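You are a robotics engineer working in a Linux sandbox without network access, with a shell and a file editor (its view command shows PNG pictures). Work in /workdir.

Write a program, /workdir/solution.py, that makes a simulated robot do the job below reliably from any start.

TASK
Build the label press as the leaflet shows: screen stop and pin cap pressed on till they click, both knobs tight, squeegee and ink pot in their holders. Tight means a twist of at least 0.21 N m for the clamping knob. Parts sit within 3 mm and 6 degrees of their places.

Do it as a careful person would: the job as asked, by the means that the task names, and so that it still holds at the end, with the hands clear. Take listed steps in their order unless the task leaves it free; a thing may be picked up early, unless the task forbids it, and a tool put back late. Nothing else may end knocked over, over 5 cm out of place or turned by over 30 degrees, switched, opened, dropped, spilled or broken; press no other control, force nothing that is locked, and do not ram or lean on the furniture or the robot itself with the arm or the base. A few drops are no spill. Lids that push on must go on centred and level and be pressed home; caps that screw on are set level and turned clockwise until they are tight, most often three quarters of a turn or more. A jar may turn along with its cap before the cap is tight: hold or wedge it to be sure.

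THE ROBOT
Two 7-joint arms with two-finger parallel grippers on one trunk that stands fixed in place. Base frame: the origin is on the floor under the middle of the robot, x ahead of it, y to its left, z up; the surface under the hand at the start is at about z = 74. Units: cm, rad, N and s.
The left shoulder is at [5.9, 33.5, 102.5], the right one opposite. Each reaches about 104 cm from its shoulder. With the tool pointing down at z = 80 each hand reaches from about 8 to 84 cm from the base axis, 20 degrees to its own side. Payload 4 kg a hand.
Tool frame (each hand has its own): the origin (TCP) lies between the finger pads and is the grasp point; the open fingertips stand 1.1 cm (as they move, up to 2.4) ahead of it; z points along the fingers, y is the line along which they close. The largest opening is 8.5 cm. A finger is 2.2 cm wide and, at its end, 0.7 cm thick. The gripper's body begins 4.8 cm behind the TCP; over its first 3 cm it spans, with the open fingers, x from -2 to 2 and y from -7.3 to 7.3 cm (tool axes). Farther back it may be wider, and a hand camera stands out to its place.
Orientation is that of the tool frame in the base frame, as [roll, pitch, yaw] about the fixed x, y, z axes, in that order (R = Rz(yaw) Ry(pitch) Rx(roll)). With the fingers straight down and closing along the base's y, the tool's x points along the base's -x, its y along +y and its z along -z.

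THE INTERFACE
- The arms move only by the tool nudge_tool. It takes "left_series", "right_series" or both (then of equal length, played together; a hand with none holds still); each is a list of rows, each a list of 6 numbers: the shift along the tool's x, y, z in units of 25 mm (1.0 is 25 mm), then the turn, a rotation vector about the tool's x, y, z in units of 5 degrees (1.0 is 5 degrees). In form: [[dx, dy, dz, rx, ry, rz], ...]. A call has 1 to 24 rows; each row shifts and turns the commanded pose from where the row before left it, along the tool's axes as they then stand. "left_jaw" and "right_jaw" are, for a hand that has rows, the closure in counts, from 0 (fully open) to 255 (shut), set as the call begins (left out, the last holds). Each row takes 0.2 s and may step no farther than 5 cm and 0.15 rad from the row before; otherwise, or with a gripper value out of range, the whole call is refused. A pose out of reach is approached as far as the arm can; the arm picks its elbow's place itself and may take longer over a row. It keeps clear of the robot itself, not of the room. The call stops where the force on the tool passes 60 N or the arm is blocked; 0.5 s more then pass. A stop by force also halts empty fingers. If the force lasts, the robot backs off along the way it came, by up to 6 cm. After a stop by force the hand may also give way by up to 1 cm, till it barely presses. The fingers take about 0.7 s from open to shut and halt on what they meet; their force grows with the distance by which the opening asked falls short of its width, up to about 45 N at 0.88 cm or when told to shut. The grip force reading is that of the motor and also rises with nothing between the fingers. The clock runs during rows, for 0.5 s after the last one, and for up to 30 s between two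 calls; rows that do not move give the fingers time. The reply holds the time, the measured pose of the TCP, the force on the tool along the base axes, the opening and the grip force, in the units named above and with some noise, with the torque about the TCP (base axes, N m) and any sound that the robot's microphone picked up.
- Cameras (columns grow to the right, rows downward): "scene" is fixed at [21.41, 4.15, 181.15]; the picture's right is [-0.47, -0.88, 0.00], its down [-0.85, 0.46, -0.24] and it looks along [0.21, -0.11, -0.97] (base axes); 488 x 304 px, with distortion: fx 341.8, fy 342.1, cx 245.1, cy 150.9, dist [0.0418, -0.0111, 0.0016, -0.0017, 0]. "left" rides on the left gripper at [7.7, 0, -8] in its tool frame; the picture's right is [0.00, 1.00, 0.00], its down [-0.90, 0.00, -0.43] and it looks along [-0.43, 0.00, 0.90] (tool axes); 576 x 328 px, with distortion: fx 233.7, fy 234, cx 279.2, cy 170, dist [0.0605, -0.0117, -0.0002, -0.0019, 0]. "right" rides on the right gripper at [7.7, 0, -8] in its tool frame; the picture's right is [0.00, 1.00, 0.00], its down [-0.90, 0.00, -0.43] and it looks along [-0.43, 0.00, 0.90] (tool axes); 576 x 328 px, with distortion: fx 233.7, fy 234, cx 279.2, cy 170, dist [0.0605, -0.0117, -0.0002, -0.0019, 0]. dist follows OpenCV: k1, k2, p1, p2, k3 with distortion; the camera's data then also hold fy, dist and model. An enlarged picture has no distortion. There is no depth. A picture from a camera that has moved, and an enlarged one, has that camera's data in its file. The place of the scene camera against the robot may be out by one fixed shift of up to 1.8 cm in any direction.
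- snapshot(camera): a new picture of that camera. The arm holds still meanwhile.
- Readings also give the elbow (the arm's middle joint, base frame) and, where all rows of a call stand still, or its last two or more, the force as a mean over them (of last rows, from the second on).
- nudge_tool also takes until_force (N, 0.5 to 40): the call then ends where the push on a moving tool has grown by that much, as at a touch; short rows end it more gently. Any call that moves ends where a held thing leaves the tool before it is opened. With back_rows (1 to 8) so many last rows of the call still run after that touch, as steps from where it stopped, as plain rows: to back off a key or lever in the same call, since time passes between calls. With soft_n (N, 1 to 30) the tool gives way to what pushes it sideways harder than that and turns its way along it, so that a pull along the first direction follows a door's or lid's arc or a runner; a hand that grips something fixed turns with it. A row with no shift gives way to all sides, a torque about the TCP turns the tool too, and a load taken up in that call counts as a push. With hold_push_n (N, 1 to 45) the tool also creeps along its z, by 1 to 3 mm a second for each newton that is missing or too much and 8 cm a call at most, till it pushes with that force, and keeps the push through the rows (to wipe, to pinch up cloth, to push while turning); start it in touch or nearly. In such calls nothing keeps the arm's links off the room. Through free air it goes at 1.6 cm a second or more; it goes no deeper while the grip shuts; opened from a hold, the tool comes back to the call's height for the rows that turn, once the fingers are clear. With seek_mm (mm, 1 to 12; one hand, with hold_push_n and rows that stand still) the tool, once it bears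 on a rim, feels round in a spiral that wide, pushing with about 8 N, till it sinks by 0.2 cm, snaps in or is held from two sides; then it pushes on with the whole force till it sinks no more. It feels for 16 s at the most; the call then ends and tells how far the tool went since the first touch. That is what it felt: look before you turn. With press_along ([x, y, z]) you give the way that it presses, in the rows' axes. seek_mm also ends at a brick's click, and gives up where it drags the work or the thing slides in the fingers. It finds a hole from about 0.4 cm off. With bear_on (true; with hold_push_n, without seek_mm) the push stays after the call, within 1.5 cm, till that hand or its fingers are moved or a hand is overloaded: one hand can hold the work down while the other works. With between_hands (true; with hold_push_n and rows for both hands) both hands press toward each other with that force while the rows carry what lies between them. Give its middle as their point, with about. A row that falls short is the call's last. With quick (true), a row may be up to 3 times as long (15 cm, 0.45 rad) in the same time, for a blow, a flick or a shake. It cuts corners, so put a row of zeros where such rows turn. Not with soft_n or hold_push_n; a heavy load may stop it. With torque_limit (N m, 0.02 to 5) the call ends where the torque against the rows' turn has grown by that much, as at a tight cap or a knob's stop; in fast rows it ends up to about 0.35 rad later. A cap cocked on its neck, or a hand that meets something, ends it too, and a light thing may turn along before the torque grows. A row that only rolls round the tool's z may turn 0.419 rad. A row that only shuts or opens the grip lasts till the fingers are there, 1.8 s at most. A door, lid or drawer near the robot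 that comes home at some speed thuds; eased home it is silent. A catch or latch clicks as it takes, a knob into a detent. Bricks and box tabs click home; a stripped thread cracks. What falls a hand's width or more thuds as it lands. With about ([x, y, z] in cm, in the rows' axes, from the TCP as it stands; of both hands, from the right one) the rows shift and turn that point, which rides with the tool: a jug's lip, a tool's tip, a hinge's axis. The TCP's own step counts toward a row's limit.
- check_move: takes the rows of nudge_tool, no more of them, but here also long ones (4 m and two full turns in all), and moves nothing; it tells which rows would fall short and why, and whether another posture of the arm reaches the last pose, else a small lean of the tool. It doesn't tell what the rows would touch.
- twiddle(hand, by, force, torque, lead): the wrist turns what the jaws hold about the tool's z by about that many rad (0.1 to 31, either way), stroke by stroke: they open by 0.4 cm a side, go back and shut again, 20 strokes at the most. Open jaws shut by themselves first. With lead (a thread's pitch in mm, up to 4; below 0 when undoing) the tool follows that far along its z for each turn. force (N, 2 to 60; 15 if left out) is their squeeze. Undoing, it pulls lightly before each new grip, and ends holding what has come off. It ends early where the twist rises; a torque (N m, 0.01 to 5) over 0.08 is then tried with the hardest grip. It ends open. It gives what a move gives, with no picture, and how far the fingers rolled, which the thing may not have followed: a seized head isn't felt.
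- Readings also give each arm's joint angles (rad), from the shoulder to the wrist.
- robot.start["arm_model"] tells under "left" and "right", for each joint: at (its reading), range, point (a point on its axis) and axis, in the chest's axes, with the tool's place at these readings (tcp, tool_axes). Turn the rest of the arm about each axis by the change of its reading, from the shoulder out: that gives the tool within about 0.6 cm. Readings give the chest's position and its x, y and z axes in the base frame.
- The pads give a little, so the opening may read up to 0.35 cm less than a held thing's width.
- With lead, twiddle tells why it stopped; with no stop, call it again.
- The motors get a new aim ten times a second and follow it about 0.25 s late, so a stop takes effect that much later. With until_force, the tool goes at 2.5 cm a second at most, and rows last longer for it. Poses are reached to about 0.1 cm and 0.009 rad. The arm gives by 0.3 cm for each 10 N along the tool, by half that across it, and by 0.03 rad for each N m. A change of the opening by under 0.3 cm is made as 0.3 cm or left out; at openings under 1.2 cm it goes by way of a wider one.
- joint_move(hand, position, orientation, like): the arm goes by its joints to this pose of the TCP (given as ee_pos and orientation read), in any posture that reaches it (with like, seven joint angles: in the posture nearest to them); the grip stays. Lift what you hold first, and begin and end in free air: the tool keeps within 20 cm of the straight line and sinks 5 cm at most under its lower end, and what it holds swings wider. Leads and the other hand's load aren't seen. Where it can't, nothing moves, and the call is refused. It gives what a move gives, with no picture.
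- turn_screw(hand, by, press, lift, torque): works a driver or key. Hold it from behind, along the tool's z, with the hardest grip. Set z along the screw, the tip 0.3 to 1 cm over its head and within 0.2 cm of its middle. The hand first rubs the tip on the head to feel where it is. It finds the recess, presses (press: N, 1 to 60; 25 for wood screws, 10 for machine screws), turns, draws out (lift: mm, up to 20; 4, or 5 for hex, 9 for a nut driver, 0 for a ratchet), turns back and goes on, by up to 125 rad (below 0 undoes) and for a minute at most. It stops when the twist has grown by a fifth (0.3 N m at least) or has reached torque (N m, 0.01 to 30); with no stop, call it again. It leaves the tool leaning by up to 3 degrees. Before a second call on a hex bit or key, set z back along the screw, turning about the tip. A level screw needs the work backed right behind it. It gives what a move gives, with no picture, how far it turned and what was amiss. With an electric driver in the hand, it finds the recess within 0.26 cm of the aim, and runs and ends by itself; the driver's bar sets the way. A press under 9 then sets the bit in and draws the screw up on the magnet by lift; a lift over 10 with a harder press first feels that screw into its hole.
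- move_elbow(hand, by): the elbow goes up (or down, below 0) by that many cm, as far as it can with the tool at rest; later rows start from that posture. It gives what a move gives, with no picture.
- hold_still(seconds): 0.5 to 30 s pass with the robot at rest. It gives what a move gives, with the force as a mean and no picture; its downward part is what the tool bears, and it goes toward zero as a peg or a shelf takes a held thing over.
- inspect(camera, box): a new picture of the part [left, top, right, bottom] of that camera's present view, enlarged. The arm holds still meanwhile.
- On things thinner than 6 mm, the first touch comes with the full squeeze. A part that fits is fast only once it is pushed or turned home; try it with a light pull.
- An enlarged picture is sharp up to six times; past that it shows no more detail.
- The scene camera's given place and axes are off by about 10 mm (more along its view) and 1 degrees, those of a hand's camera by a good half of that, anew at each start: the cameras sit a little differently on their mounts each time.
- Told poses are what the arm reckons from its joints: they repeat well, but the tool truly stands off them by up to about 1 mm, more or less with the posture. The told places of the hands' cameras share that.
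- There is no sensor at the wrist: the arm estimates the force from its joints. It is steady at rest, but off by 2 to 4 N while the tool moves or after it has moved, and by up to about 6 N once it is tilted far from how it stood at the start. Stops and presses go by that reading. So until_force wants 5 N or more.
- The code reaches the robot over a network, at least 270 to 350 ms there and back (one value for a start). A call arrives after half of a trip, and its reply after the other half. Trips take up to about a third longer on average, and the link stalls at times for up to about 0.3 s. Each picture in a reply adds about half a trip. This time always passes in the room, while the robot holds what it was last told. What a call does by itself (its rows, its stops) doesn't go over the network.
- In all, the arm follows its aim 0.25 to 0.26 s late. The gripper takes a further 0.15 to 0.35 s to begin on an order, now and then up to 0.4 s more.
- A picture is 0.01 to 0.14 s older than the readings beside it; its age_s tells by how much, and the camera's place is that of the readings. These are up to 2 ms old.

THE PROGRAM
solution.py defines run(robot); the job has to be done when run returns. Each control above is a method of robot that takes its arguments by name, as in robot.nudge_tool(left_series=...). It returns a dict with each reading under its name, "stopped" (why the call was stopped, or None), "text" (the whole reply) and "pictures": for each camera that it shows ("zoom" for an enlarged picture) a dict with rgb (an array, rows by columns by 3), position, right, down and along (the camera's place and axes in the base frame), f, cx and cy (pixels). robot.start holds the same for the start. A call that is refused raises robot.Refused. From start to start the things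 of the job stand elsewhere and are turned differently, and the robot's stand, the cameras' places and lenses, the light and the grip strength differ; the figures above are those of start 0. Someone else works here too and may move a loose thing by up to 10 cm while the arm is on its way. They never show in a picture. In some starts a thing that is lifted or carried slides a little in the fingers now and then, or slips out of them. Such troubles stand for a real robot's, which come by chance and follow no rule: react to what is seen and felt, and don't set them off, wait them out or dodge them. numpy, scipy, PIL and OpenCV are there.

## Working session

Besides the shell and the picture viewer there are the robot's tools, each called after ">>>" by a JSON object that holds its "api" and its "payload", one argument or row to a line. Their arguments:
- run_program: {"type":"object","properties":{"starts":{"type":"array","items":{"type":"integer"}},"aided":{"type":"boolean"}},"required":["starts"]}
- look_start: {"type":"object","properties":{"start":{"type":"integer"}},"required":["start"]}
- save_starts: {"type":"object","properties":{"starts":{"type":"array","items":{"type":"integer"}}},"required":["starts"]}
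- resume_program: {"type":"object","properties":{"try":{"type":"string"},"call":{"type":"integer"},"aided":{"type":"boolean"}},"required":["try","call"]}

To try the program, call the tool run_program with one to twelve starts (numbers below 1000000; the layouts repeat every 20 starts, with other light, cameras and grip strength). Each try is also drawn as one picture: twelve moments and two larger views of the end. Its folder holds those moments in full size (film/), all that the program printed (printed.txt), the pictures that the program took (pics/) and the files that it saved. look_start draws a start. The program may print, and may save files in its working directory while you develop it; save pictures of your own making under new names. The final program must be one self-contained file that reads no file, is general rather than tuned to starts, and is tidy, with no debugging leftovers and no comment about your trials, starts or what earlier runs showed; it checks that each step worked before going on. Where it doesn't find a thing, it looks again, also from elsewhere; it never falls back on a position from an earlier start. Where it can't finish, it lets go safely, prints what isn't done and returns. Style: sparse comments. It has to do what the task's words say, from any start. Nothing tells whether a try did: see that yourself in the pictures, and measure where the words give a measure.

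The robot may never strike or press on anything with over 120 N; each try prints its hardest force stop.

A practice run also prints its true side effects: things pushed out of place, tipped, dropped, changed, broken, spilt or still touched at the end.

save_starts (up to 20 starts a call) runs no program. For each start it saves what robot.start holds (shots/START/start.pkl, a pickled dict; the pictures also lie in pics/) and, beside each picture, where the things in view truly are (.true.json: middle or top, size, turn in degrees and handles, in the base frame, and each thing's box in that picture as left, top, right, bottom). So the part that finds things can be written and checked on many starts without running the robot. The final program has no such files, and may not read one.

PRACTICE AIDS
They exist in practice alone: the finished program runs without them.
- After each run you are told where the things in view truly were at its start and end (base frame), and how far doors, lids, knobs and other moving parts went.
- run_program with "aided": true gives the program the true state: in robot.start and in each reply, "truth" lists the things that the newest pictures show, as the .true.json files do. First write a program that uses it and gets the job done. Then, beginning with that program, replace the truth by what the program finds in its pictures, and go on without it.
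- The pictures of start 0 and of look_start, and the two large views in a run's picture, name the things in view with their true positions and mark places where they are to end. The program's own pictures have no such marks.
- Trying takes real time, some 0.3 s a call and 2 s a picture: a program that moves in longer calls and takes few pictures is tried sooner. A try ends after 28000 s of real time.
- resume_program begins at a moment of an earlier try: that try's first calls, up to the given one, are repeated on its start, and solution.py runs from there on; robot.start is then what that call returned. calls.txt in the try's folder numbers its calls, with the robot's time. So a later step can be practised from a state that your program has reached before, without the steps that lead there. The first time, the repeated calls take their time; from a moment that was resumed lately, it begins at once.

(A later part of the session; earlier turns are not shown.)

```bash
cd /workdir && ls && wc -l src/* && cat build.sh res.sh && cat src/h_job.py
```

```text
__pycache__
build.sh
dev
mont.py
pics
res.sh
runs
seg.sh
shots
solution.py
src
start0
tr.sh
view
   200 src/a_geom.py
   199 src/b_models.py
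   252 src/c_fit.py
   345 src/c_hunt.py
   371 src/d_hand.py
   142 src/e_plan.py
   327 src/f_scene.py
   143 src/g_move.py
   533 src/h_job.py
  2512 total
#!/bin/bash
# build.sh dev [extra files] | final
cd /workdir
if [ "$1" = final ]; then cat src/*.py | grep -v '#dev$' > solution.py
else shift; cat src/*.py "$@" dev/rec.py > solution.py; fi
python3 -m py_compile solution.py && wc -l solution.py
#!/bin/bash
# res.sh [extra files]: resumes from whichever saved state fits robot.start
cd /workdir; echo "RESUME=True" > /tmp/resume.py; ./build.sh dev /tmp/resume.py "$@"


# ---------------------------------------------------------------- the job

class Seat:
    """A part's place on the base, the way that it goes in and how deep. A free part may stand at any turn."""

    def __init__(self, kind, place, depth, way=-Z, on_head=False, free=False, drop=0.0, slack=0.45):
        self.kind, self.place, self.depth, self.way = kind, frame(place), depth, way
        self.on_head, self.free, self.drop, self.slack = on_head, free, drop, slack
        self.thing, self.done = None, False

    def allows(self, off):
        along = off[:3] @ self.way
        return abs(along) < self.slack and norm(off[:3] - along * self.way) < 0.45 and norm(off[3:]) < 0.1


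HEAD_PLACE = frame((0, HINGE_Y, 5.3))


def seats():
    return [Seat(STOP, (0, -10.7, PLATE), 1.6, free=True), Seat(POST, (0, -3.2, PLATE), 1.8), Seat(PLATEN, (0, -3.2, 3.8), 1.0),
            *(Seat(BLOCK, (x, HINGE_Y, PLATE), 1.8) for x in (-5.35, 5.35)), Seat(HEAD, HEAD_PLACE[:3, 3], 2.9),
            Seat(PIN, (-6.22, HINGE_Y, HINGE_Z), 13.65, X, free=True, slack=3.4),
            Seat(CAP, (6.25, HINGE_Y, HINGE_Z), 1.3, -X, free=True, slack=0.7),
            Seat(SCREEN, (0, -1.6, 6.1), 2.6, on_head=True), Seat(BAR, (0, 7, 6.5), 2.2, on_head=True, drop=0.5),
            *(Seat(KNOB, (x, 7, 7.6), 1.1, on_head=True, free=True, drop=0.45, slack=0.85) for x in (-3, 3)),
            Seat(POT, (8.9, -5, PLATE), 1.2, free=True), Seat(SQUEEGEE, (-9.3, -5, PLATE), 3.0)]


class Job(Handler):
    def __init__(self, robot):
        super().__init__(robot)
        self.seats, self.tried, self.failures = seats(), None, []

    def seat(self, kind):
        return next(seat for seat in self.seats if seat.kind is kind)

    def part(self, kind):
        return self.seat(kind).thing

    def goal(self, seat, near=None):
        """Where the part belongs; of the poses that are alike, the one nearest to near."""
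        T = (self.part(HEAD).T @ inv(HEAD_PLACE) if seat.on_head else self.base.T) @ seat.place
        if near is None:
            return T
        T = max(T @ seat.kind.alike, key=lambda P: np.trace(P[:3, :3].T @ near[:3, :3]))
        if seat.free:
            axis = np.abs(seat.way)
            T = T @ spin(axis * (rotvec(T[:3, :3].T @ near[:3, :3]) @ axis))
        return T

    def way(self, seat):
        return self.base.T[:3, :3] @ seat.way

    def register(self, hand, views):
        """Corrects the hand's pose by the look of the base, so that both are known in the same terms."""
        prior = np.array([0.2, 0.2, 0.1, 0.005, 0.005, 0.01])
        fit = settle(BASE.shape, self.base.T, views, prior, (span(0.6), span(0.6), span(0.15, 0.15)), self.bodies([self.base]),
                     frame(views[0].eye))
        note("register", gap(self.base.T, fit.T).round(3), round(fit.support, 2), round(fit.count))  #dev
        if fit.count < 60:
            return
        if fit.support < (0.28 if fit.count > 250 else 0.18):
            raise Shifted("the base is not where it was")
        move = self.base.T @ inv(fit.T)
        hand.offset = move @ hand.offset
        for view in views:
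            view.told = move @ view.told
        if fit.support > 0.45 and fit.count > 300:
            hand.usual = hand.usual + (apply(hand.offset, self.base.mid) - self.base.mid - hand.usual) * (0.3, 0.3, 0)

    def follow_head(self, views):
        """The head has some play on its blocks, and what lies on it goes along."""
        head = self.part(HEAD)
        prior = np.array([0.2, 0.15, 0.03, 0.005, 0.005, 0.01])
        home = self.base.T @ HEAD_PLACE
        fit = settle(head.shape, nudged(home, gap(home, head.T) * (1, 1, 0, 0, 0, 0.5)), views, prior, (span(0.4), span(0.3), [0]),
                     self.near(head.mid, 12, [head, self.base]))
        note("head", gap(HEAD_PLACE, inv(self.base.T) @ fit.T).round(3), round(fit.support, 2), round(fit.count))  #dev
        if fit.count > 60 and fit.support > 0.3:
            move = nudged(home, gap(home, fit.T) * (1, 1, 0, 0, 0, 1)) @ inv(head.T)
            for thing in [head] + [seat.thing for seat in self.seats if seat.on_head and seat.thing]:
                thing.T = move @ thing.T

    def look(self, hand, seat, points, margin=1.5):
        """The whole view and an enlargement of these points, in the base's terms."""
        views = [hand.picture(), hand.picture(points, margin)]
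        self.register(hand, views)
        if seat.on_head:
            self.follow_head(views)
        return views

    def aim(self, hand, seat, back):
        """The tool's pose that holds the part so far before its place."""
        return shifted(self.goal(seat, hand.T @ hand.grip), -self.way(seat) * back) @ inv(hand.grip)

    def short(self, hand, seat):
        """How far the held part still has to go."""
        short = (self.goal(seat) - hand.T @ hand.grip)[:3, 3] @ self.way(seat)
        note("short", round(short, 2))  #dev
        return short

    def hands_toward(self, way):
        """The hands that can work from this side of the base without crossing the other."""
        return [hand for hand in self.hands if hand.side * way[1] > -0.4]

    def approach(self, seat):
        """The poses that the part passes on its way in."""
        goal, way = self.goal(seat), self.way(seat)
        backs = seat.depth + 2, seat.depth / 2 + 0.5, seat.drop
        return [shifted(goal, -way * backs[0] + Z * 3), *(shifted(goal, -way * back) for back in backs)]

    def handicaps(self, seat):
        """Costs, for each hand and grasp, of being the one that fits the part."""
        fit = self.hands_toward(-self.way(seat))
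        costs = np.array([[20 * (hand not in fit) + 3 * max(0, self.failures.count((seat.kind, hand)) - 1)] for hand in self.hands])
        if seat.kind is CAP:
            # The other hand needs room at the far end of the pin.
            return costs + [0.15 * (apply(G, hand_corners(2.5)[1]) @ seat.way).max() for G in grasps_of(CAP)[0]]
        return costs

    def present(self, seat):
        """Brings a part before its seat."""
        way = self.way(seat)
        plan = self.fetch(seat.kind, self.approach(seat), self.handicaps(seat))
        hand = plan.hand
        home = plan.target @ inv(hand.grip)
        stops = [shifted(home, -way * (seat.depth + 2 - seat.drop))]
        if seat.kind is PIN:
            # From where the pin sets out, its hand's camera does not see the base.
            stops = [shifted(home, Z * 4.5 - way * 2), shifted(stops[0], Z * 3), stops[0]]
        self.tried = plan
        hand.travel(stops[0], then=[*stops[1:], home])
        if stops[1:]:
            self.look(hand, seat, self.base.corners)
            for T in stops[1:]:
                hand.check(hand.line(T))
        return hand

    def line_up(self, hand, seat, helper=None):
        for _ in range(4):
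            points = np.r_[hand.load, hand.load + self.way(seat) * 3]
            self.regard(hand, [self.look(eye, seat, points, 1.0)[1] for eye in (helper, hand) if eye])
            tool = self.aim(hand, seat, seat.depth + 0.7)
            off = apply(tool @ hand.grip, seat.kind.shape.corners) - hand.load
            note("line up", gap(hand.T @ hand.grip, tool @ hand.grip).round(3))  #dev
            if norm(gap(hand.T, tool)[3:]) > 0.6:
                raise Trouble(f"the {seat.kind.name} has turned in the fingers")
            hand.check(hand.line(tool, 1.0))
            if np.linalg.norm(off, axis=1).max() < 0.3:
                return

    def advance(self, hand, seat, back, force):
        """Pushes the part on till it is so far before its place, feeling for the hole where it sticks."""
        for seek in (3, 4, None):
            hand.push(self.aim(hand, seat, back - 0.12), force)
            if self.short(hand, seat) < back + 0.22:
                return True
            if seek is None:
                return False
            hand.bear(self.way(seat), force + 3, seek_mm=seek)
            if self.short(hand, seat) < back + 0.26:
                return True
            hand.offset = shifted(hand.offset, self.aside(hand, seat))

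    def aside(self, hand, seat):
        """The shift across the way that would put the held part on its line."""
        d, way = (self.goal(seat) - hand.T @ hand.grip)[:3, 3], self.way(seat)
        return d - way * (d @ way)

    def draw_back(self, hand, seat):
        hand.line(shifted(hand.T, -self.way(seat) * max(0.5, seat.depth + 2 - self.short(hand, seat))), 1.0, until_force=25)
        hand.check()

    def insert(self, hand, seat, helper=None, force=9):
        for _ in range(3):
            self.line_up(hand, seat, helper)
            if self.advance(hand, seat, seat.drop, force):
                return
            self.draw_back(hand, seat)
        raise Trouble(f"the {seat.kind.name} does not go in")

    def release(self, hand, seat):
        thing = hand.held
        self.let_go(hand, 0.6)
        thing.T, thing.fitted, seat.thing = self.goal(seat, thing.T), True, thing

    def examine(self, seat, views):
        """How far the part is off its place, in the base's axes; None if the pictures don't show it there."""
        thing = seat.thing
        others = self.near(thing.mid, 10, [thing])
        back = np.arange(0.6 if seat.way[0] else 0, -min(seat.depth, 3) - 0.3, -0.12)
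        reach = [span(0.24, 0.12) if k == 0 else k * back for k in (self.way(seat) @ thing.T[:3, :3]).round()]
        turns = [spin(Z * a) for a in np.radians(range(0, 72, 8))] if seat.kind is KNOB else [np.eye(4)]
        fit = settle(thing.shape, thing.T, views, np.array([0.12, 0.12, 0.15, 0.02, 0.02, 0.03]), reach, others, turns=turns)
        canvas = Canvas(views[-1], thing.mid, 8)
        canvas.free &= canvas.shows(thing.shape, fit.T, others)
        colour, shown, _ = canvas.judge(thing.shape, fit.T)
        off = gap(inv(self.base.T) @ self.goal(seat, fit.T), inv(self.base.T) @ fit.T)
        note("examine", thing.name, off.round(3), round(fit.support, 2), round(fit.count), round(colour, 2), round(shown, 1))  #dev
        if fit.count < 40 or fit.support < (0.15 if colour > 0.55 and shown > 1 else 0.3):
            return None
        if seat.on_head and fit.support > 0.3 and norm(off[:3]) < 0.5:
            thing.T = nudged(thing.T, gap(thing.T, fit.T) * (1, 1, 0, 0, 0, 1))
        return off

    def offsets(self, seat, hand=None):
        """The part's offset as seen from where the hand stands, then from other sides."""
        if hand:
            hand.set_jaw(OPEN)
            yield self.examine(seat, self.look(hand, seat, seat.thing.corners))
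        point = apply(seat.thing.T, seat.kind.pinches[0][0])
        for hand in self.look_round(point, 26, hand):
            yield self.examine(seat, self.look(hand, seat, seat.thing.corners))

    def confirm(self, seat, hand=None):
        """Looks at a part that has been let go. One that is not in its place counts as loose again."""
        if not any(off is not None and seat.allows(off) for off in self.offsets(seat, hand)):
            self.forget(seat.thing, True)
            seat.thing = None
            raise Trouble(f"the {seat.kind.name} is not in its place")

    def shove(self, seat, short, beyond):
        """Pushes on the end of the pin or of its cap with the shut fingers."""
        way = self.way(seat)
        end = apply(self.goal(seat), (-1.9 if seat.kind is PIN else 2.16, 0, 0))
        hand = min(self.hands_toward(-way), key=lambda hand: norm((end - way * 20 - hand.arm.shoulder)[:2]))
        self.poke(hand, end - way * short, way)
        start = hand.T
        hand.push(shifted(start, way * (2 + short + beyond)), 14)
        hand.line(start, 1.0)
        hand.line(shifted(hand.T, Z * HOVER), 2.5)

    def centre_pin(self):
        """The pin can stand off along its axis, for the blocks can lean."""
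        pin, cap, lead = self.seat(PIN), self.seat(CAP), 0.0
        for attempt, within in enumerate((0.16, 0.18, 0.2, 0.28)):
            seen = list(itertools.islice((off[0] for off in self.offsets(pin) if off is not None), 2))
            off = np.mean(seen) if seen else 0.0
            note("centre pin", np.round(seen, 2))  #dev
            if abs(off) < within or (off > 0 and cap.thing is None):
                return
            if attempt < 3:
                lead = np.clip(lead - 0.8 * off * bool(attempt), -0.5, 0.5)
                self.shove(*((pin, -off, lead) if off < 0 else (cap, off, -lead)))
        raise Trouble("the hinge pin stays off its middle")

    def poke(self, hand, point, way, alone=True):
        """Brings the shut fingers 2 cm before the point, ready to push it along the way."""
        tips = np.array([(x, y, fingertip(0)) for x in (-1.1, 1.1) for y in (-0.7, 0.7)])
        poses, costs = [], []
        for yaw, lean, roll in itertools.product(np.radians(range(0, 360, 30)), np.radians([0, 20, 40, 60]), np.radians(range(0, 360, 90))):
            R = rot(Z * (heading(self.base.T) + yaw)) @ rot(-Y * lean) @ DOWN @ rot(Z * roll)
            reach = tips @ R.T @ way
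            if R[:, 2] @ way > -0.01 and abs(R[:, 1] @ way) < 0.6:
                poses.append(frame(point - way * 2 - R @ tips[reach > reach.max() - 0.05].mean(0), R))
                costs.append(2 * abs(R[:, 1] @ way) + abs(lean - (0.35 if abs(way[2]) < 0.5 else 0)))
        if not self.view_from(hand, poses, np.array(costs), alone, 0.0, 0.3, way * 3):
            raise Trouble("the fingers can't get there to push")

    def watch(self, hand, point, axis):
        """Brings the hand's camera to a low view of the point, across the axis."""
        across = math.atan2(axis[1], axis[0]) + math.pi / 2
        ways = list(itertools.product((22, 30), (0, math.pi), np.radians([0, -25, 25, -45, 45]), np.radians([65, 55, 45]), np.radians([0, 90, 180, 270])))
        poses = [hand.looking(point, distance, across + side + swerve, tilt, roll) for distance, side, swerve, tilt, roll in ways]
        costs = [distance / 30 + 1.5 * abs(swerve) + 2 * (1.2 - tilt) for distance, _, swerve, tilt, _ in ways]
        return self.view_from(hand, poses, np.array(costs), False)

    def fit_plain(self, seat):
        hand = self.present(seat)
        self.insert(hand, seat)
        self.release(hand, seat)
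        return hand

    def holds_fast(self, hand, seat):
        """Tries the held part with a light pull."""
        start = hand.T
        fast = bool(hand.push(shifted(start, -self.way(seat) * 1.5), 6)["stopped"])
        if fast:
            hand.line(start, 0.5)
        return fast

    def fit_stop(self, seat):
        hand, snaps = self.present(seat), self.snaps
        self.insert(hand, seat)
        for force in (22, 32, 42):
            if self.snaps <= snaps:
                hand.bear(-Z, force, 6)
        hand.bear(-Z, 1.5, 5)
        self.short(hand, seat)  #dev
        if self.snaps <= snaps and not self.holds_fast(hand, seat):
            raise Trouble("the screen stop does not click")
        self.release(hand, seat)
        return hand

    def slide_base(self, way, by):
        """Takes the base by its pillar and slides it along."""
        tools = [self.base.T @ frame((0, 6.4, 3.2 + fingertip(6)), rot(Z * yaw) @ DOWN) for yaw in (math.pi / 2, -math.pi / 2)]
        hand = self.stand_over(tools, 8)
        tool = min(tools, key=lambda T: norm(gap(T, hand.T)[3:]))
        self.register(hand, [hand.picture()])
        hand.check(hand.line(tool, 1.5, until_force=9))
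        hand.set_jaw(0)
        hand.line(shifted(tool, way * by), 0.4, until_force=40)
        hand.set_jaw(OPEN)
        self.move_base(shifted(self.base.T, way * (gap(tool, hand.T)[:3] @ way)))
        hand.line(shifted(hand.T, Z * 8), 2)
        self.find_base_again()

    def clear_way(self):
        """Slides the bare base along, should the leaflet stand where the pin has to set out."""
        seat = self.seat(PIN)
        planner, way = Planner(self, Thing(PIN, self.goal(seat))), self.way(seat)
        for _ in range(3):
            start = self.approach(seat)[:2]
            by = next((by for by in np.arange(0, 9, 0.5) for hand in self.hands_toward(-way)
                       if planner.options(hand, [shifted(T, way * (by - 0.4)) for T in start], 0.7, 0.02)[0].min() < np.inf), 0)
            note("clear way", by)  #dev
            if not by:
                return
            self.slide_base(way, by + 0.7)

    def fit_pin(self, seat):
        way, hand = self.way(seat), self.present(seat)
        helper = self.other(hand)
        self.insert(hand, seat, helper if self.watch(helper, self.goal(seat)[:3, 3] - way * 4, way) else None, 12)
        self.park(helper)
        self.release(hand, seat)
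        return hand

    def squeeze(self, hands, way, by, **options):
        """Moves the two hands toward each other, the first along the way, each by so much."""
        n = max(1, round(abs(by) / 0.05)) if by > 0 else 3
        rows = [[[*(sign * way @ hand.T[:3, :3] * by / n / 2.5).tolist(), 0, 0, 0]] * n for hand, sign in zip(hands, (1, -1))]
        self.call("nudge_tool", **{f"{hand.name}_series": series for hand, series in zip(hands, rows)}, **options)
        for hand in hands:
            hand.reckon([])
        return np.mean([-sign * way @ hand.reading("force") for hand, sign in zip(hands, (1, -1))])

    def fit_cap(self, seat):
        """The other hand backs the pin while the cap is pressed on."""
        way, hand = self.way(seat), self.present(seat)
        backer, snaps = self.other(hand), self.snaps
        self.poke(backer, apply(self.part(PIN).T, (-1.9, 0, 0)), -way, False)
        backing = shifted(backer.T, -way * 1.95)
        backer.line(backing, 0.25, until_force=7)
        try:
            self.insert(hand, seat)
            force = self.squeeze((hand, backer), way, 0)
            for _ in range(7):
                if self.snaps <= snaps and force < 36:
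                    force = self.squeeze((hand, backer), way, 0.4)
                    note("squeeze", round(force, 1))  #dev
            self.short(hand, seat)  #dev
            for _ in range(4):
                if force > 4:
                    force = self.squeeze((hand, backer), way, -0.035 * force)
                    note("ease", round(force, 1))  #dev
            if self.snaps <= snaps and not self.holds_fast(hand, seat):
                raise Trouble("the pin cap does not click")
            self.release(hand, seat)
            backer.line(backing, 0.25, until_force=10)
        except Trouble:
            if hand.held:
                self.draw_back(hand, seat)
                hand.grip = hand.grip @ END_FOR_END  # it may have been offered with its closed end
            raise
        finally:
            backer.line(shifted(backer.T, way * 2.5), 1.0)
        self.park(backer)
        return hand

    def fit_screen(self, seat):
        hand = self.present(seat)
        self.insert(hand, seat)
        square = self.base.T @ seat.place
        square[2, 3] = (hand.T @ hand.grip)[2, 3]
        hand.push(square @ inv(hand.grip), 7)
        self.release(hand, seat)
        return hand

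    def fit_knob(self, seat):
        hand = self.present(seat)
        self.insert(hand, seat, force=6)
        self.twiddle(hand, 6)
        self.release(hand, seat)
        return hand

    def twiddle(self, hand, angle):
        reply = self.call("twiddle", hand=hand.name, by=angle, torque=0.35, lead=0.8)
        hand.reckon([])
        return reply

    def stand_over(self, tools, rise):
        """Brings a hand to the easiest of these poses, but so much higher."""
        for hand in sorted(self.hands, key=lambda hand: (hand.parked, norm((tools[0][:3, 3] - hand.arm.shoulder)[:2]))):
            costs = np.array([0 if hand.parked else 0.2 * norm(gap(hand.T, T)[3:]) for T in tools])
            if self.view_from(hand, [shifted(T, Z * rise) for T in tools], costs, ahead=-Z * rise):
                return hand
        raise Trouble("neither hand can get over the press")

    def is_tight(self, hand):
        """Whether the knob between the open fingers withstands a twist well over the one that counts as tight."""
        for limit, turn in ((0.45, 0.3), (0.3, 0.6)):
            hand.set_jaw(0)
            if hand.opening < 2.2:
                raise Trouble("the knob is not between the fingers")
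            stopped = hand.play([[0, 0, 0, 0, 0, turn]] * round(3.6 / turn), torque_limit=limit)["stopped"]
            hand.set_jaw(4.6)
            if "torque" in str(stopped):
                return True
        return False

    def tighten(self, seat):
        grasps = [frame((0, 0, 3.6), rot(Z * yaw) @ DOWN) for yaw in np.radians(range(0, 360, 15))]
        hand = self.stand_over([self.goal(seat) @ G for G in grasps], 5)
        grasp = min(grasps, key=lambda G: norm(gap(self.goal(seat) @ G, hand.T)[3:]))
        self.look(hand, seat, self.part(HEAD).corners)
        tool, rolled = self.goal(seat) @ grasp, 0
        hand.check(hand.line(shifted(tool, Z * 2.5), jaw=4.8, rest=2))
        for _ in range(7):
            hand.check(hand.line(tool, 1.0, until_force=12))
            reply = self.twiddle(hand, 16)
            rolled += reply.get("fingers rolled", 12)
            if reply["stopped"] or rolled > 45:
                hand.check(hand.line(tool, 1.0, jaw=4.6, until_force=12))
                if self.is_tight(hand):
                    hand.line(shifted(hand.T, Z * HOVER), 2.5)
                    return hand
        raise Trouble("the knob does not get tight")

    def square_up(self, seat):
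        """The hinge has play. A pinch on the screen's side, where that belongs, brings it to the middle."""
        place, screen = self.base.T @ seat.place, seat.thing
        grasps = [frame((x, y, 0.45 + fingertip(1.6)), rot(Z * yaw) @ DOWN)
                  for x in (5.2, -5.2) for y in (-0.5, -3) for yaw in (math.pi / 2, -math.pi / 2)]
        planner, lead = Planner(self, screen), 0.0
        grasps = [G for G in grasps if planner.room(place @ G, 3.0, 0.2)]
        for attempt in range(4):
            hand = self.stand_over([place @ G for G in grasps], 9)
            views = self.look(hand, seat, screen.corners, 0.5)
            fit = settle(screen.shape, place, views, np.array([0.3, 0.3, 0.05, 0.02, 0.01, 0.05]), (span(0.7), span(0.3), [0]),
                         self.bodies([screen]), turns=[spin(Z * a) for a in span(0.06, 0.015)])
            off = (inv(place) @ fit.T)[0, 3]
            note("square", gap(np.eye(4), inv(place) @ fit.T).round(3), round(fit.support, 2), round(fit.count))  #dev
            if fit.support > 0.25:
                screen.T = nudged(place, gap(place, fit.T) * (1, 1, 0, 0, 0, 1))
            if fit.support < 0.25 or abs(off) < (0.12, 0.15, 0.18, 0.28)[attempt]:
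                return
            if attempt < 3:
                lead = np.clip(lead - off * (0.7 if attempt else 0.2), -0.3, 0.3)
                tool = place @ frame((lead, 0, 0)) @ min(grasps, key=lambda G: norm(gap(shifted(place @ G, Z * 9), hand.T)))
                hand.check(hand.line(shifted(tool, Z * 2.5), jaw=3.4, rest=2))
                hand.check(hand.line(tool, 1.0, until_force=9))
                hand.set_jaw(0)
                hand.set_jaw(3.0)
                hand.line(shifted(hand.T, Z * 4), 2)
        raise Trouble("the screen stays off its middle")

    def fit(self, seat):
        steps = {STOP: self.fit_stop, PIN: self.fit_pin, CAP: self.fit_cap, SCREEN: self.fit_screen, KNOB: self.fit_knob}
        if seat.thing is None:
            self.confirm(seat, steps.get(seat.kind, self.fit_plain)(seat))
        elif seat.kind is not KNOB:
            self.confirm(seat)
        if seat.kind in (PIN, CAP):
            self.centre_pin()
        if seat.kind is KNOB:
            self.confirm(seat, self.tighten(seat))
            if all(other.done for other in self.seats if other.kind is KNOB and other is not seat):
                self.square_up(self.seat(SCREEN))
                self.centre_pin()

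    def recover(self, trouble):
        """Empties the hands. A sort of part that has failed twice is looked at anew, as it may have been mistaken."""
        plan, self.tried = self.tried, None
        for hand in self.hands:
            self.unload(hand)
        if plan:
            self.shun(plan)
            kind = plan.key[0]
            self.failures.append((kind, plan.hand))
            for thing in self.loose(kind) if self.failures.count((kind, plan.hand)) > 1 else ():
                self.forget(thing, True)
        if isinstance(trouble, Shifted):
            self.find_base_again()

    def persist(self, step, *arguments):
        """Tries a step till it works, clearing up between the tries."""
        trouble = None
        for _ in range(7):
            checkpoint(self)  #dev
            try:
                if trouble:
                    self.recover(trouble)
                self.tried = None
                return step(*arguments)
            except Lost:
                raise
            except (Trouble, self.robot.Refused, ValueError, IndexError, np.linalg.LinAlgError, cv2.error) as new:
                print(new)
                note(_tb.format_exc()) if not isinstance(new, Trouble) else None  #dev
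                trouble = new
        raise trouble

    def build(self):
        if not self.surveyed:
            self.persist(self.survey)
            self.persist(self.clear_way)
        for seat in self.seats:
            if not seat.done:
                self.persist(self.fit, seat)
                seat.done = True

    def stand_clear(self):
        for step, hand in itertools.product((self.unload, self.park), self.hands):
            try:
                step(hand)
            except (Trouble, self.robot.Refused) as trouble:
                print(trouble)


def run(robot):
    job = Job(robot)
    try:
        job.build()
    except Exception as trouble:
        print("Stopping:", trouble)
        note(_tb.format_exc())  #dev
    job.stand_clear()
    left = [seat.kind.name for seat in job.seats if not seat.done]
    print("Not done: " + ", ".join(left) if left else "The press is built.")
```

```bash
cd /workdir && cat src/e_plan.py src/g_move.py
```

```text
# ---------------------------------------------------------------- choosing a hand and a grasp

HOVER = 7.0


@functools.lru_cache(None)
def grasps_of(kind):
    """Poses of the tool in the part's frame, with their widths and costs."""
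    found = []
    for middle, axis, width, most, least in kind.pinches:
        skin = np.vstack(hand_points(round(width + 0.5, 1)))
        for angle, side, bite in itertools.product(range(0, 360, 15), (1, -1), np.arange(most, least - 0.01, -0.25)):
            z, y = rot(axis * rad(angle)) @ np.roll(axis, 1), side * axis
            G = frame(middle + z * (bite - fingertip(width)), np.c_[np.cross(y, z), y, z])
            if kind.shape.distance(apply(G, skin), 0.05) >= 0.05:
                found.append((G, width, 0.7 * (most - bite) + 0.3 * abs(math.sin(2 * rad(angle)))))
    return tuple(np.array(column) for column in zip(*found))


@functools.lru_cache(None)
def hand_corners(width):
    return tuple(P[ConvexHull(P).vertices] for P in hand_points(width))


class Plan:
    """The hand takes the thing with the tool at grasp in its frame, and brings it to the target."""

    def __init__(self, hand, key, grasp, width, target, final):
        self.hand, self.key, self.grasp, self.width, self.target, self.final = hand, key, grasp, width, target, final


class Planner:
    def __init__(self, job, thing):
        self.job, self.thing, self.kind = job, thing, thing.kind
        self.G, self.widths, self.costs = grasps_of(thing.kind)

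    def candidates(self, T):
        """The pairs of a like turn and a grasp that come from above and keep off the table, and the tool's poses."""
        tools = T @ self.kind.alike[:, None] @ self.G
        fine = (abs(tools[..., 2, 1]) < 0.3) & (tools[..., 2, 2] < -0.3)
        for width in set(self.widths):
            i, j = np.nonzero(fine & (self.widths == width))
            for P, margin in zip(hand_corners(round(width, 1)), (0.1, 0.5)):
                fine[i, j] &= (tools[i, j, 2, :3] @ P.T).min(1, initial=99) + tools[i, j, 2, 3] > self.job.level + margin
        i, j = np.nonzero(fine)
        return i, j, tools[i, j]

    def strain(self, hand, tools):
        tilt = np.arccos(np.clip(-tools[:, 2, 2], -1, 1))
        return hand.arm.ease(tools)[0] + 0.6 * tilt ** 2 + 4 * abs(tools[:, 2, 1])

    def room(self, tool, width, least):
        fingers, body = hand_points(round(min(width, OPEN), 1))
        return min(self.job.clearance(apply(tool, fingers), least + 0.1, [self.thing]),
                   self.job.clearance(apply(tool, body), least + 0.45, [self.thing]) - 0.35) >= least

    def options(self, hand, way, spare, least):
        """For each grasp its cost along the way, and the like turn of the part that makes it so."""
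        i, j, tools = self.candidates(way[-1])
        moves = [T @ inv(way[-1]) for T in way]
        strain = np.max([self.strain(hand, move @ tools) for move in moves], 0)
        cost, turn = np.full(len(self.G), np.inf), np.zeros(len(self.G), int)
        for k in strain.argsort()[:np.isfinite(strain).sum()]:
            if cost[j[k]] == np.inf and all(self.room(move @ tools[k], self.widths[j[k]] + extra, least)
                                            for move, extra in [(moves[-1], 0), *((move, spare) for move in moves[::-1])]):
                cost[j[k]], turn[j[k]] = strain[k], i[k]
        return cost, turn

    def on_table(self, hand, T):
        return self.options(hand, [shifted(T, Z * h) for h in (HOVER, HOVER / 2, 0)], 0.9, 0.1)

    def rough(self, hand, T):
        """The costs of on_table, were nothing in the way."""
        _, j, tools = self.candidates(T)
        cost = np.full(len(self.G), np.inf)
        np.minimum.at(cost, j, self.strain(hand, tools))
        return cost

    def halts(self):
        """Poses on the table in which the thing might be set down and gripped anew."""
        kind, now = self.kind, self.thing.T[2, :3]
        usual = (kind.alike[:, :3, :3] @ kind.rests[0][2, :3] @ now).max() > 0.95
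        for spot in self.job.free_spots(self.thing):
            for rest in kind.all_rests[:1 if usual else None]:
                for yaw in np.arange(0, kind.period(rest) - 0.01, rad(20)):
                    yield frame([*spot, self.job.level], rot(Z * yaw)) @ rest

    def refuges(self, hand):
        """The halts at which the hand can set the thing down as it holds it now, easiest first."""
        found = []
        for T in self.halts():
            T = max(T @ self.kind.alike, key=lambda P: P[2, :3] @ hand.grip[2, :3] * -1 - abs(P[2, :3] @ hand.grip[1, :3]))
            for P in (T, frame(T[:3, 3]) @ spin(Z * math.pi) @ frame(R=T[:3, :3])):
                tool = P @ inv(hand.grip)
                found.append((self.strain(hand, tool[None])[0] + norm(gap(hand.T, tool) * (0.02, 0.02, 0, 0.3, 0.3, 0.3)), P, tool))
        found.sort(key=lambda f: f[0])
        return [P for cost, P, tool in found[:40] if cost < np.inf and self.room(tool, hand.width + 1, 0.0)]

    def plan(self, way, handicaps):
        """The next move toward the end of the way: straight there, or to a halt on the table."""
        hands, bans = self.job.hands, self.job.bans
        own = np.array([[cost + bans.get((self.kind, hand, j), 0) for j, cost in enumerate(self.costs)] for hand in hands])
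        pick, pick_turn = map(np.array, zip(*[self.on_table(hand, self.thing.T) for hand in hands]))
        place, place_turn = map(np.array, zip(*[self.options(hand, way, 0.7, 0.02) for hand in hands]))
        place += handicaps
        if self.kind is KNOB:
            place[:, self.G[:, 2, 2] > -0.999] = np.inf  # it is turned in the grasp that sets it on
        pick, target, final = pick + own, way[-1], True
        note("plan", self.kind.name, np.isfinite(pick).sum(1), np.isfinite(place).sum(1), (pick + place).min(1).round(2))  #dev
        if (pick + place).min() > 5:
            halt = self.relay(pick, place, own)
            if halt and halt[0] + 2.5 < (pick + place).min():
                (_, target, place, place_turn), final = halt, False
        h, j = np.unravel_index((pick + place).argmin(), pick.shape)
        if pick[h, j] + place[h, j] == np.inf:
            if place.min() < np.inf:
                self.job.forget(self.thing, True)
            raise Trouble(f"no grasp suits the {self.kind.name}")
        self.thing.T = self.thing.T @ self.kind.alike[pick_turn[h, j]]
        return Plan(hands[h], (self.kind, hands[h], j), self.G[j], self.widths[j], target @ self.kind.alike[place_turn[h, j]], final)

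    def relay(self, pick, place, own):
        halts, hands = list(self.halts()), self.job.hands
        if not halts:
            return None
        M, checked = np.array([[self.rough(hand, T) for hand in hands] for T in halts]), {}
        for _ in range(25):
            onward = place
            for _ in range(3):
                rest = (M + own + onward).min((1, 2))
                onward = np.minimum(place, (M + rest[:, None, None] + 2.5).min(0))
            total = (pick + M).min((1, 2)) + rest
            k = total.argmin()
            if total[k] == np.inf:
                break
            if k in checked:
                note("relay", total[k].round(2), halts[k][:3, 3].round(1), halts[k][2, :3].round(2))  #dev
                return total[k], halts[k], M[k], checked[k]
            M[k], checked[k] = map(np.array, zip(*[self.on_table(hand, halts[k]) for hand in hands]))
        return None


# ---------------------------------------------------------------- taking things and setting them down

IN_HAND = np.array([0.12, 0.05, 0.08, 0.012, 0.03, 0.012])


class Handler(Scene):
    def relook(self, hand, thing):
        """Refits a loose thing from close by, and tells whether it is still there."""
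        view, shape = hand.picture(thing.corners, 2.0), thing.shape
        others = self.near(thing.mid, 10, [thing])
        canvas = Canvas(view, thing.mid, 7, top=self.top)
        level = (thing.kind.alike[:, :3, :3] @ thing.kind.rests[0][2, :3] @ thing.T[2, :3]).max() > 0.999
        prior = FLAT if level or thing.cradled else LYING
        step = np.clip(0.3 / shape.radius, 0.02, 0.1)
        fits = [refine(shape, T, [view], prior, others=others)
                for T in (thing.T, snap(shape, thing.T, view, 0.8, turns=(-step, 0, step), density=9, others=others, level=True))]
        colours = [canvas.judge(shape, fit.T)[0] for fit in fits]
        fit, colour = max(zip(fits, colours), key=lambda pair: 2 * pair[0].support + pair[1])
        note("relook", thing.name, gap(thing.T, fit.T).round(2), round(fit.support, 2), round(colour, 2))  #dev
        if fit.support < (0.2 if colour < 0.85 else 0.06) or fit.support + 0.5 * colour < 0.42:
            return False
        thing.T = mouth_first(fit.T, view) if thing.kind is CAP else fit.T
        return True

    def pick(self, planner, plan):
        thing, hand = planner.thing, plan.hand
        before = thing.T
        hand.travel(shifted(before @ plan.grasp, Z * HOVER), OPEN, [before @ plan.grasp])
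        if not self.relook(hand, thing):
            self.forget(thing)
            self.observe(hand, 24)
            raise Moved(f"the {thing.name} is no longer where it lay")
        tool = thing.T @ plan.grasp
        free = list(itertools.takewhile(lambda s: all(planner.room(shifted(tool, Z * h), plan.width + s, 0.04) for h in (0, 1.5, 3.5)),
                                        (0.9, 1.6, 2.4, 3.2, 4.0)))
        if not free or norm(gap(before, thing.T)[3:]) > 0.3:
            raise Moved(f"the {thing.name} lies otherwise than was thought")
        jaw = plan.width + max(0.9, 0.6 * free[-1])
        hand.check(hand.line(shifted(tool, Z * (thing.corners[:, 2].max() + 4 - tool[2, 3])), jaw=jaw, rest=2))
        reply = hand.line(tool, until_force=9)
        if reply["stopped"] or not hand.at(tool, 0.35):
            hand.line(shifted(hand.T, Z * HOVER))
            raise Trouble(f"the fingers met something on their way to the {thing.name}")
        hand.set_jaw(0)
        if not -0.65 < hand.opening - plan.width < 0.35:
            hand.set_jaw(jaw)
            hand.line(shifted(hand.T, Z * HOVER))
            self.forget(thing)
            raise Trouble(f"the fingers missed the {thing.name}")
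        self.things.remove(thing)
        hand.held, hand.grip, hand.width, thing.cradled = thing, inv(plan.grasp), hand.opening, False
        hand.check(hand.line(shifted(hand.T, Z * 2), step=1))
        hand.check(hand.line(shifted(hand.T, Z * (HOVER - 2)), step=2.5))
        self.regard(hand, [hand.picture(hand.load, 1.0)])

    def regard(self, hand, views):
        """Finds how the held thing sits in the fingers. The hand's own view comes last."""
        hand.check()
        shape, tool = hand.held.shape, views[-1].tool
        T = tool @ hand.grip
        about = tool @ frame([0, 0, fingertip(hand.width) - 0.8])
        others = self.near(apply(T, shape.mid), 4, [hand.held]) + views[-1].screens * (len(views) > 1)
        step = min(0.05, 0.2 / shape.radius)
        slides = np.array(list(itertools.product(span(1.2, 0.15), span(1.05, 0.15) + 0.45, span(9 * step, step))))
        poses = about @ np.array([frame([x, 0, z], rot(Y * a)) for x, z, a in slides]) @ inv(about) @ T
        slid = best_of(shape, poses, T, views, others, 11, 0.05 * np.linalg.norm(slides * (1, 1, 4), axis=1))
        fits = [refine(shape, T, views, IN_HAND, FINE + FINE[-3:], others, about=about),
                refine(shape, slid, views, IN_HAND * (1.5, 1, 1.5, 1, 1.5, 1), FINE + FINE[-3:], others, about=about)]
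        canvas = Canvas(views[-1], about[:3, 3], 8)
        merits = [fit.support + 0.3 * canvas.judge(shape, fit.T)[0] - 0.1 * norm(gap(T, fit.T)[:3]) for fit in fits]
        note("regard", hand.held.name, *[(gap(np.eye(4), inv(about) @ f.T @ inv(T) @ about).round(2), round(f.support, 2), round(m, 2)) for f, m in zip(fits, merits)])  #dev
        # One camera tells little of depth, so a slide counts only where it shows across the view.
        shift = max(np.ptp([view.pixels(apply(fit.T, shape.P[::7])) for fit in fits], axis=0).max() * norm(view.eye - about[:3, 3]) / view.f
                    for view in views)
        fit = fits[int(merits[1] > merits[0] + 0.04 and shift > 0.12)]
        hand.grip = inv(tool) @ fit.T
        return fit

    def let_go(self, hand, spare, away=Z * HOVER):
        """Opens the fingers and draws them away. The thing is known where it was left."""
        thing, hand.held = hand.held, None
        thing.T = hand.T @ hand.grip
        hand.set_jaw(hand.width + 0.25 + spare)
        self.things.append(thing)
        hand.line(shifted(hand.T, unit(away) * 2), step=1)
        hand.line(shifted(hand.T, away - unit(away) * 2), step=2.5)
        return thing

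    def set_down(self, hand, target):
        tool = target @ inv(hand.grip)
        hand.travel(shifted(tool, Z * 3), then=[tool])
        self.regard(hand, [hand.picture(hand.load, 1.0)])
        tool = target @ inv(hand.grip)
        hand.check(hand.line(shifted(tool, Z * 1.0), step=2))
        hand.push(shifted(tool, -Z * 0.15), 6)
        thing = self.let_go(hand, 0.9)
        thing.T = frame([*thing.T[:2, 3], target[2, 3]], target[:3, :3])

    def fetch(self, kind, way, handicaps):
        """Takes a part, regripping it on the table where need be, so that it can go along the way."""
        for _ in range(8):
            planner = Planner(self, self.locate(kind))
            plan = planner.plan(way, handicaps)
            try:
                self.pick(planner, plan)
                if plan.final:
                    return plan
                self.set_down(plan.hand, plan.target)
            except Moved as trouble:
                print(trouble)
            except Trouble:
                self.shun(plan)
                raise
        raise Trouble(f"the {kind.name} could not be taken")

    def shun(self, plan):
        """Makes this grasp, and those near it, less welcome from now on."""
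        kind, hand, j = plan.key
        G = grasps_of(kind)[0]
        for k in np.flatnonzero(np.trace(G[:, :3, :3] @ G[j, :3, :3].T, axis1=1, axis2=2) > 2.85):
            self.bans[kind, hand, k] = self.bans.get((kind, hand, k), 0) + 1.5

    def unload(self, hand):
        """Leaves the hand empty and clear of the work."""
        if hand.held and abs(hand.opening - hand.width) < 0.45:
            hand.line(shifted(hand.T, Z * 4), step=1, until_force=15)
            planner = Planner(self, hand.held)
            hand.held.T = hand.T @ hand.grip
            for target in planner.refuges(hand)[:3]:
                try:
                    return self.set_down(hand, target)
                except Dropped:
                    break
                except Trouble:
                    continue
            else:
                hand.push(shifted(hand.T, -Z * (hand.load[:, 2].min() - self.level)), 6)
                self.forget(self.let_go(hand, 0.9), True)
        if hand.held:
            self.miss(hand.held.kind, hand.load.mean(0), True)
            hand.held = None
```

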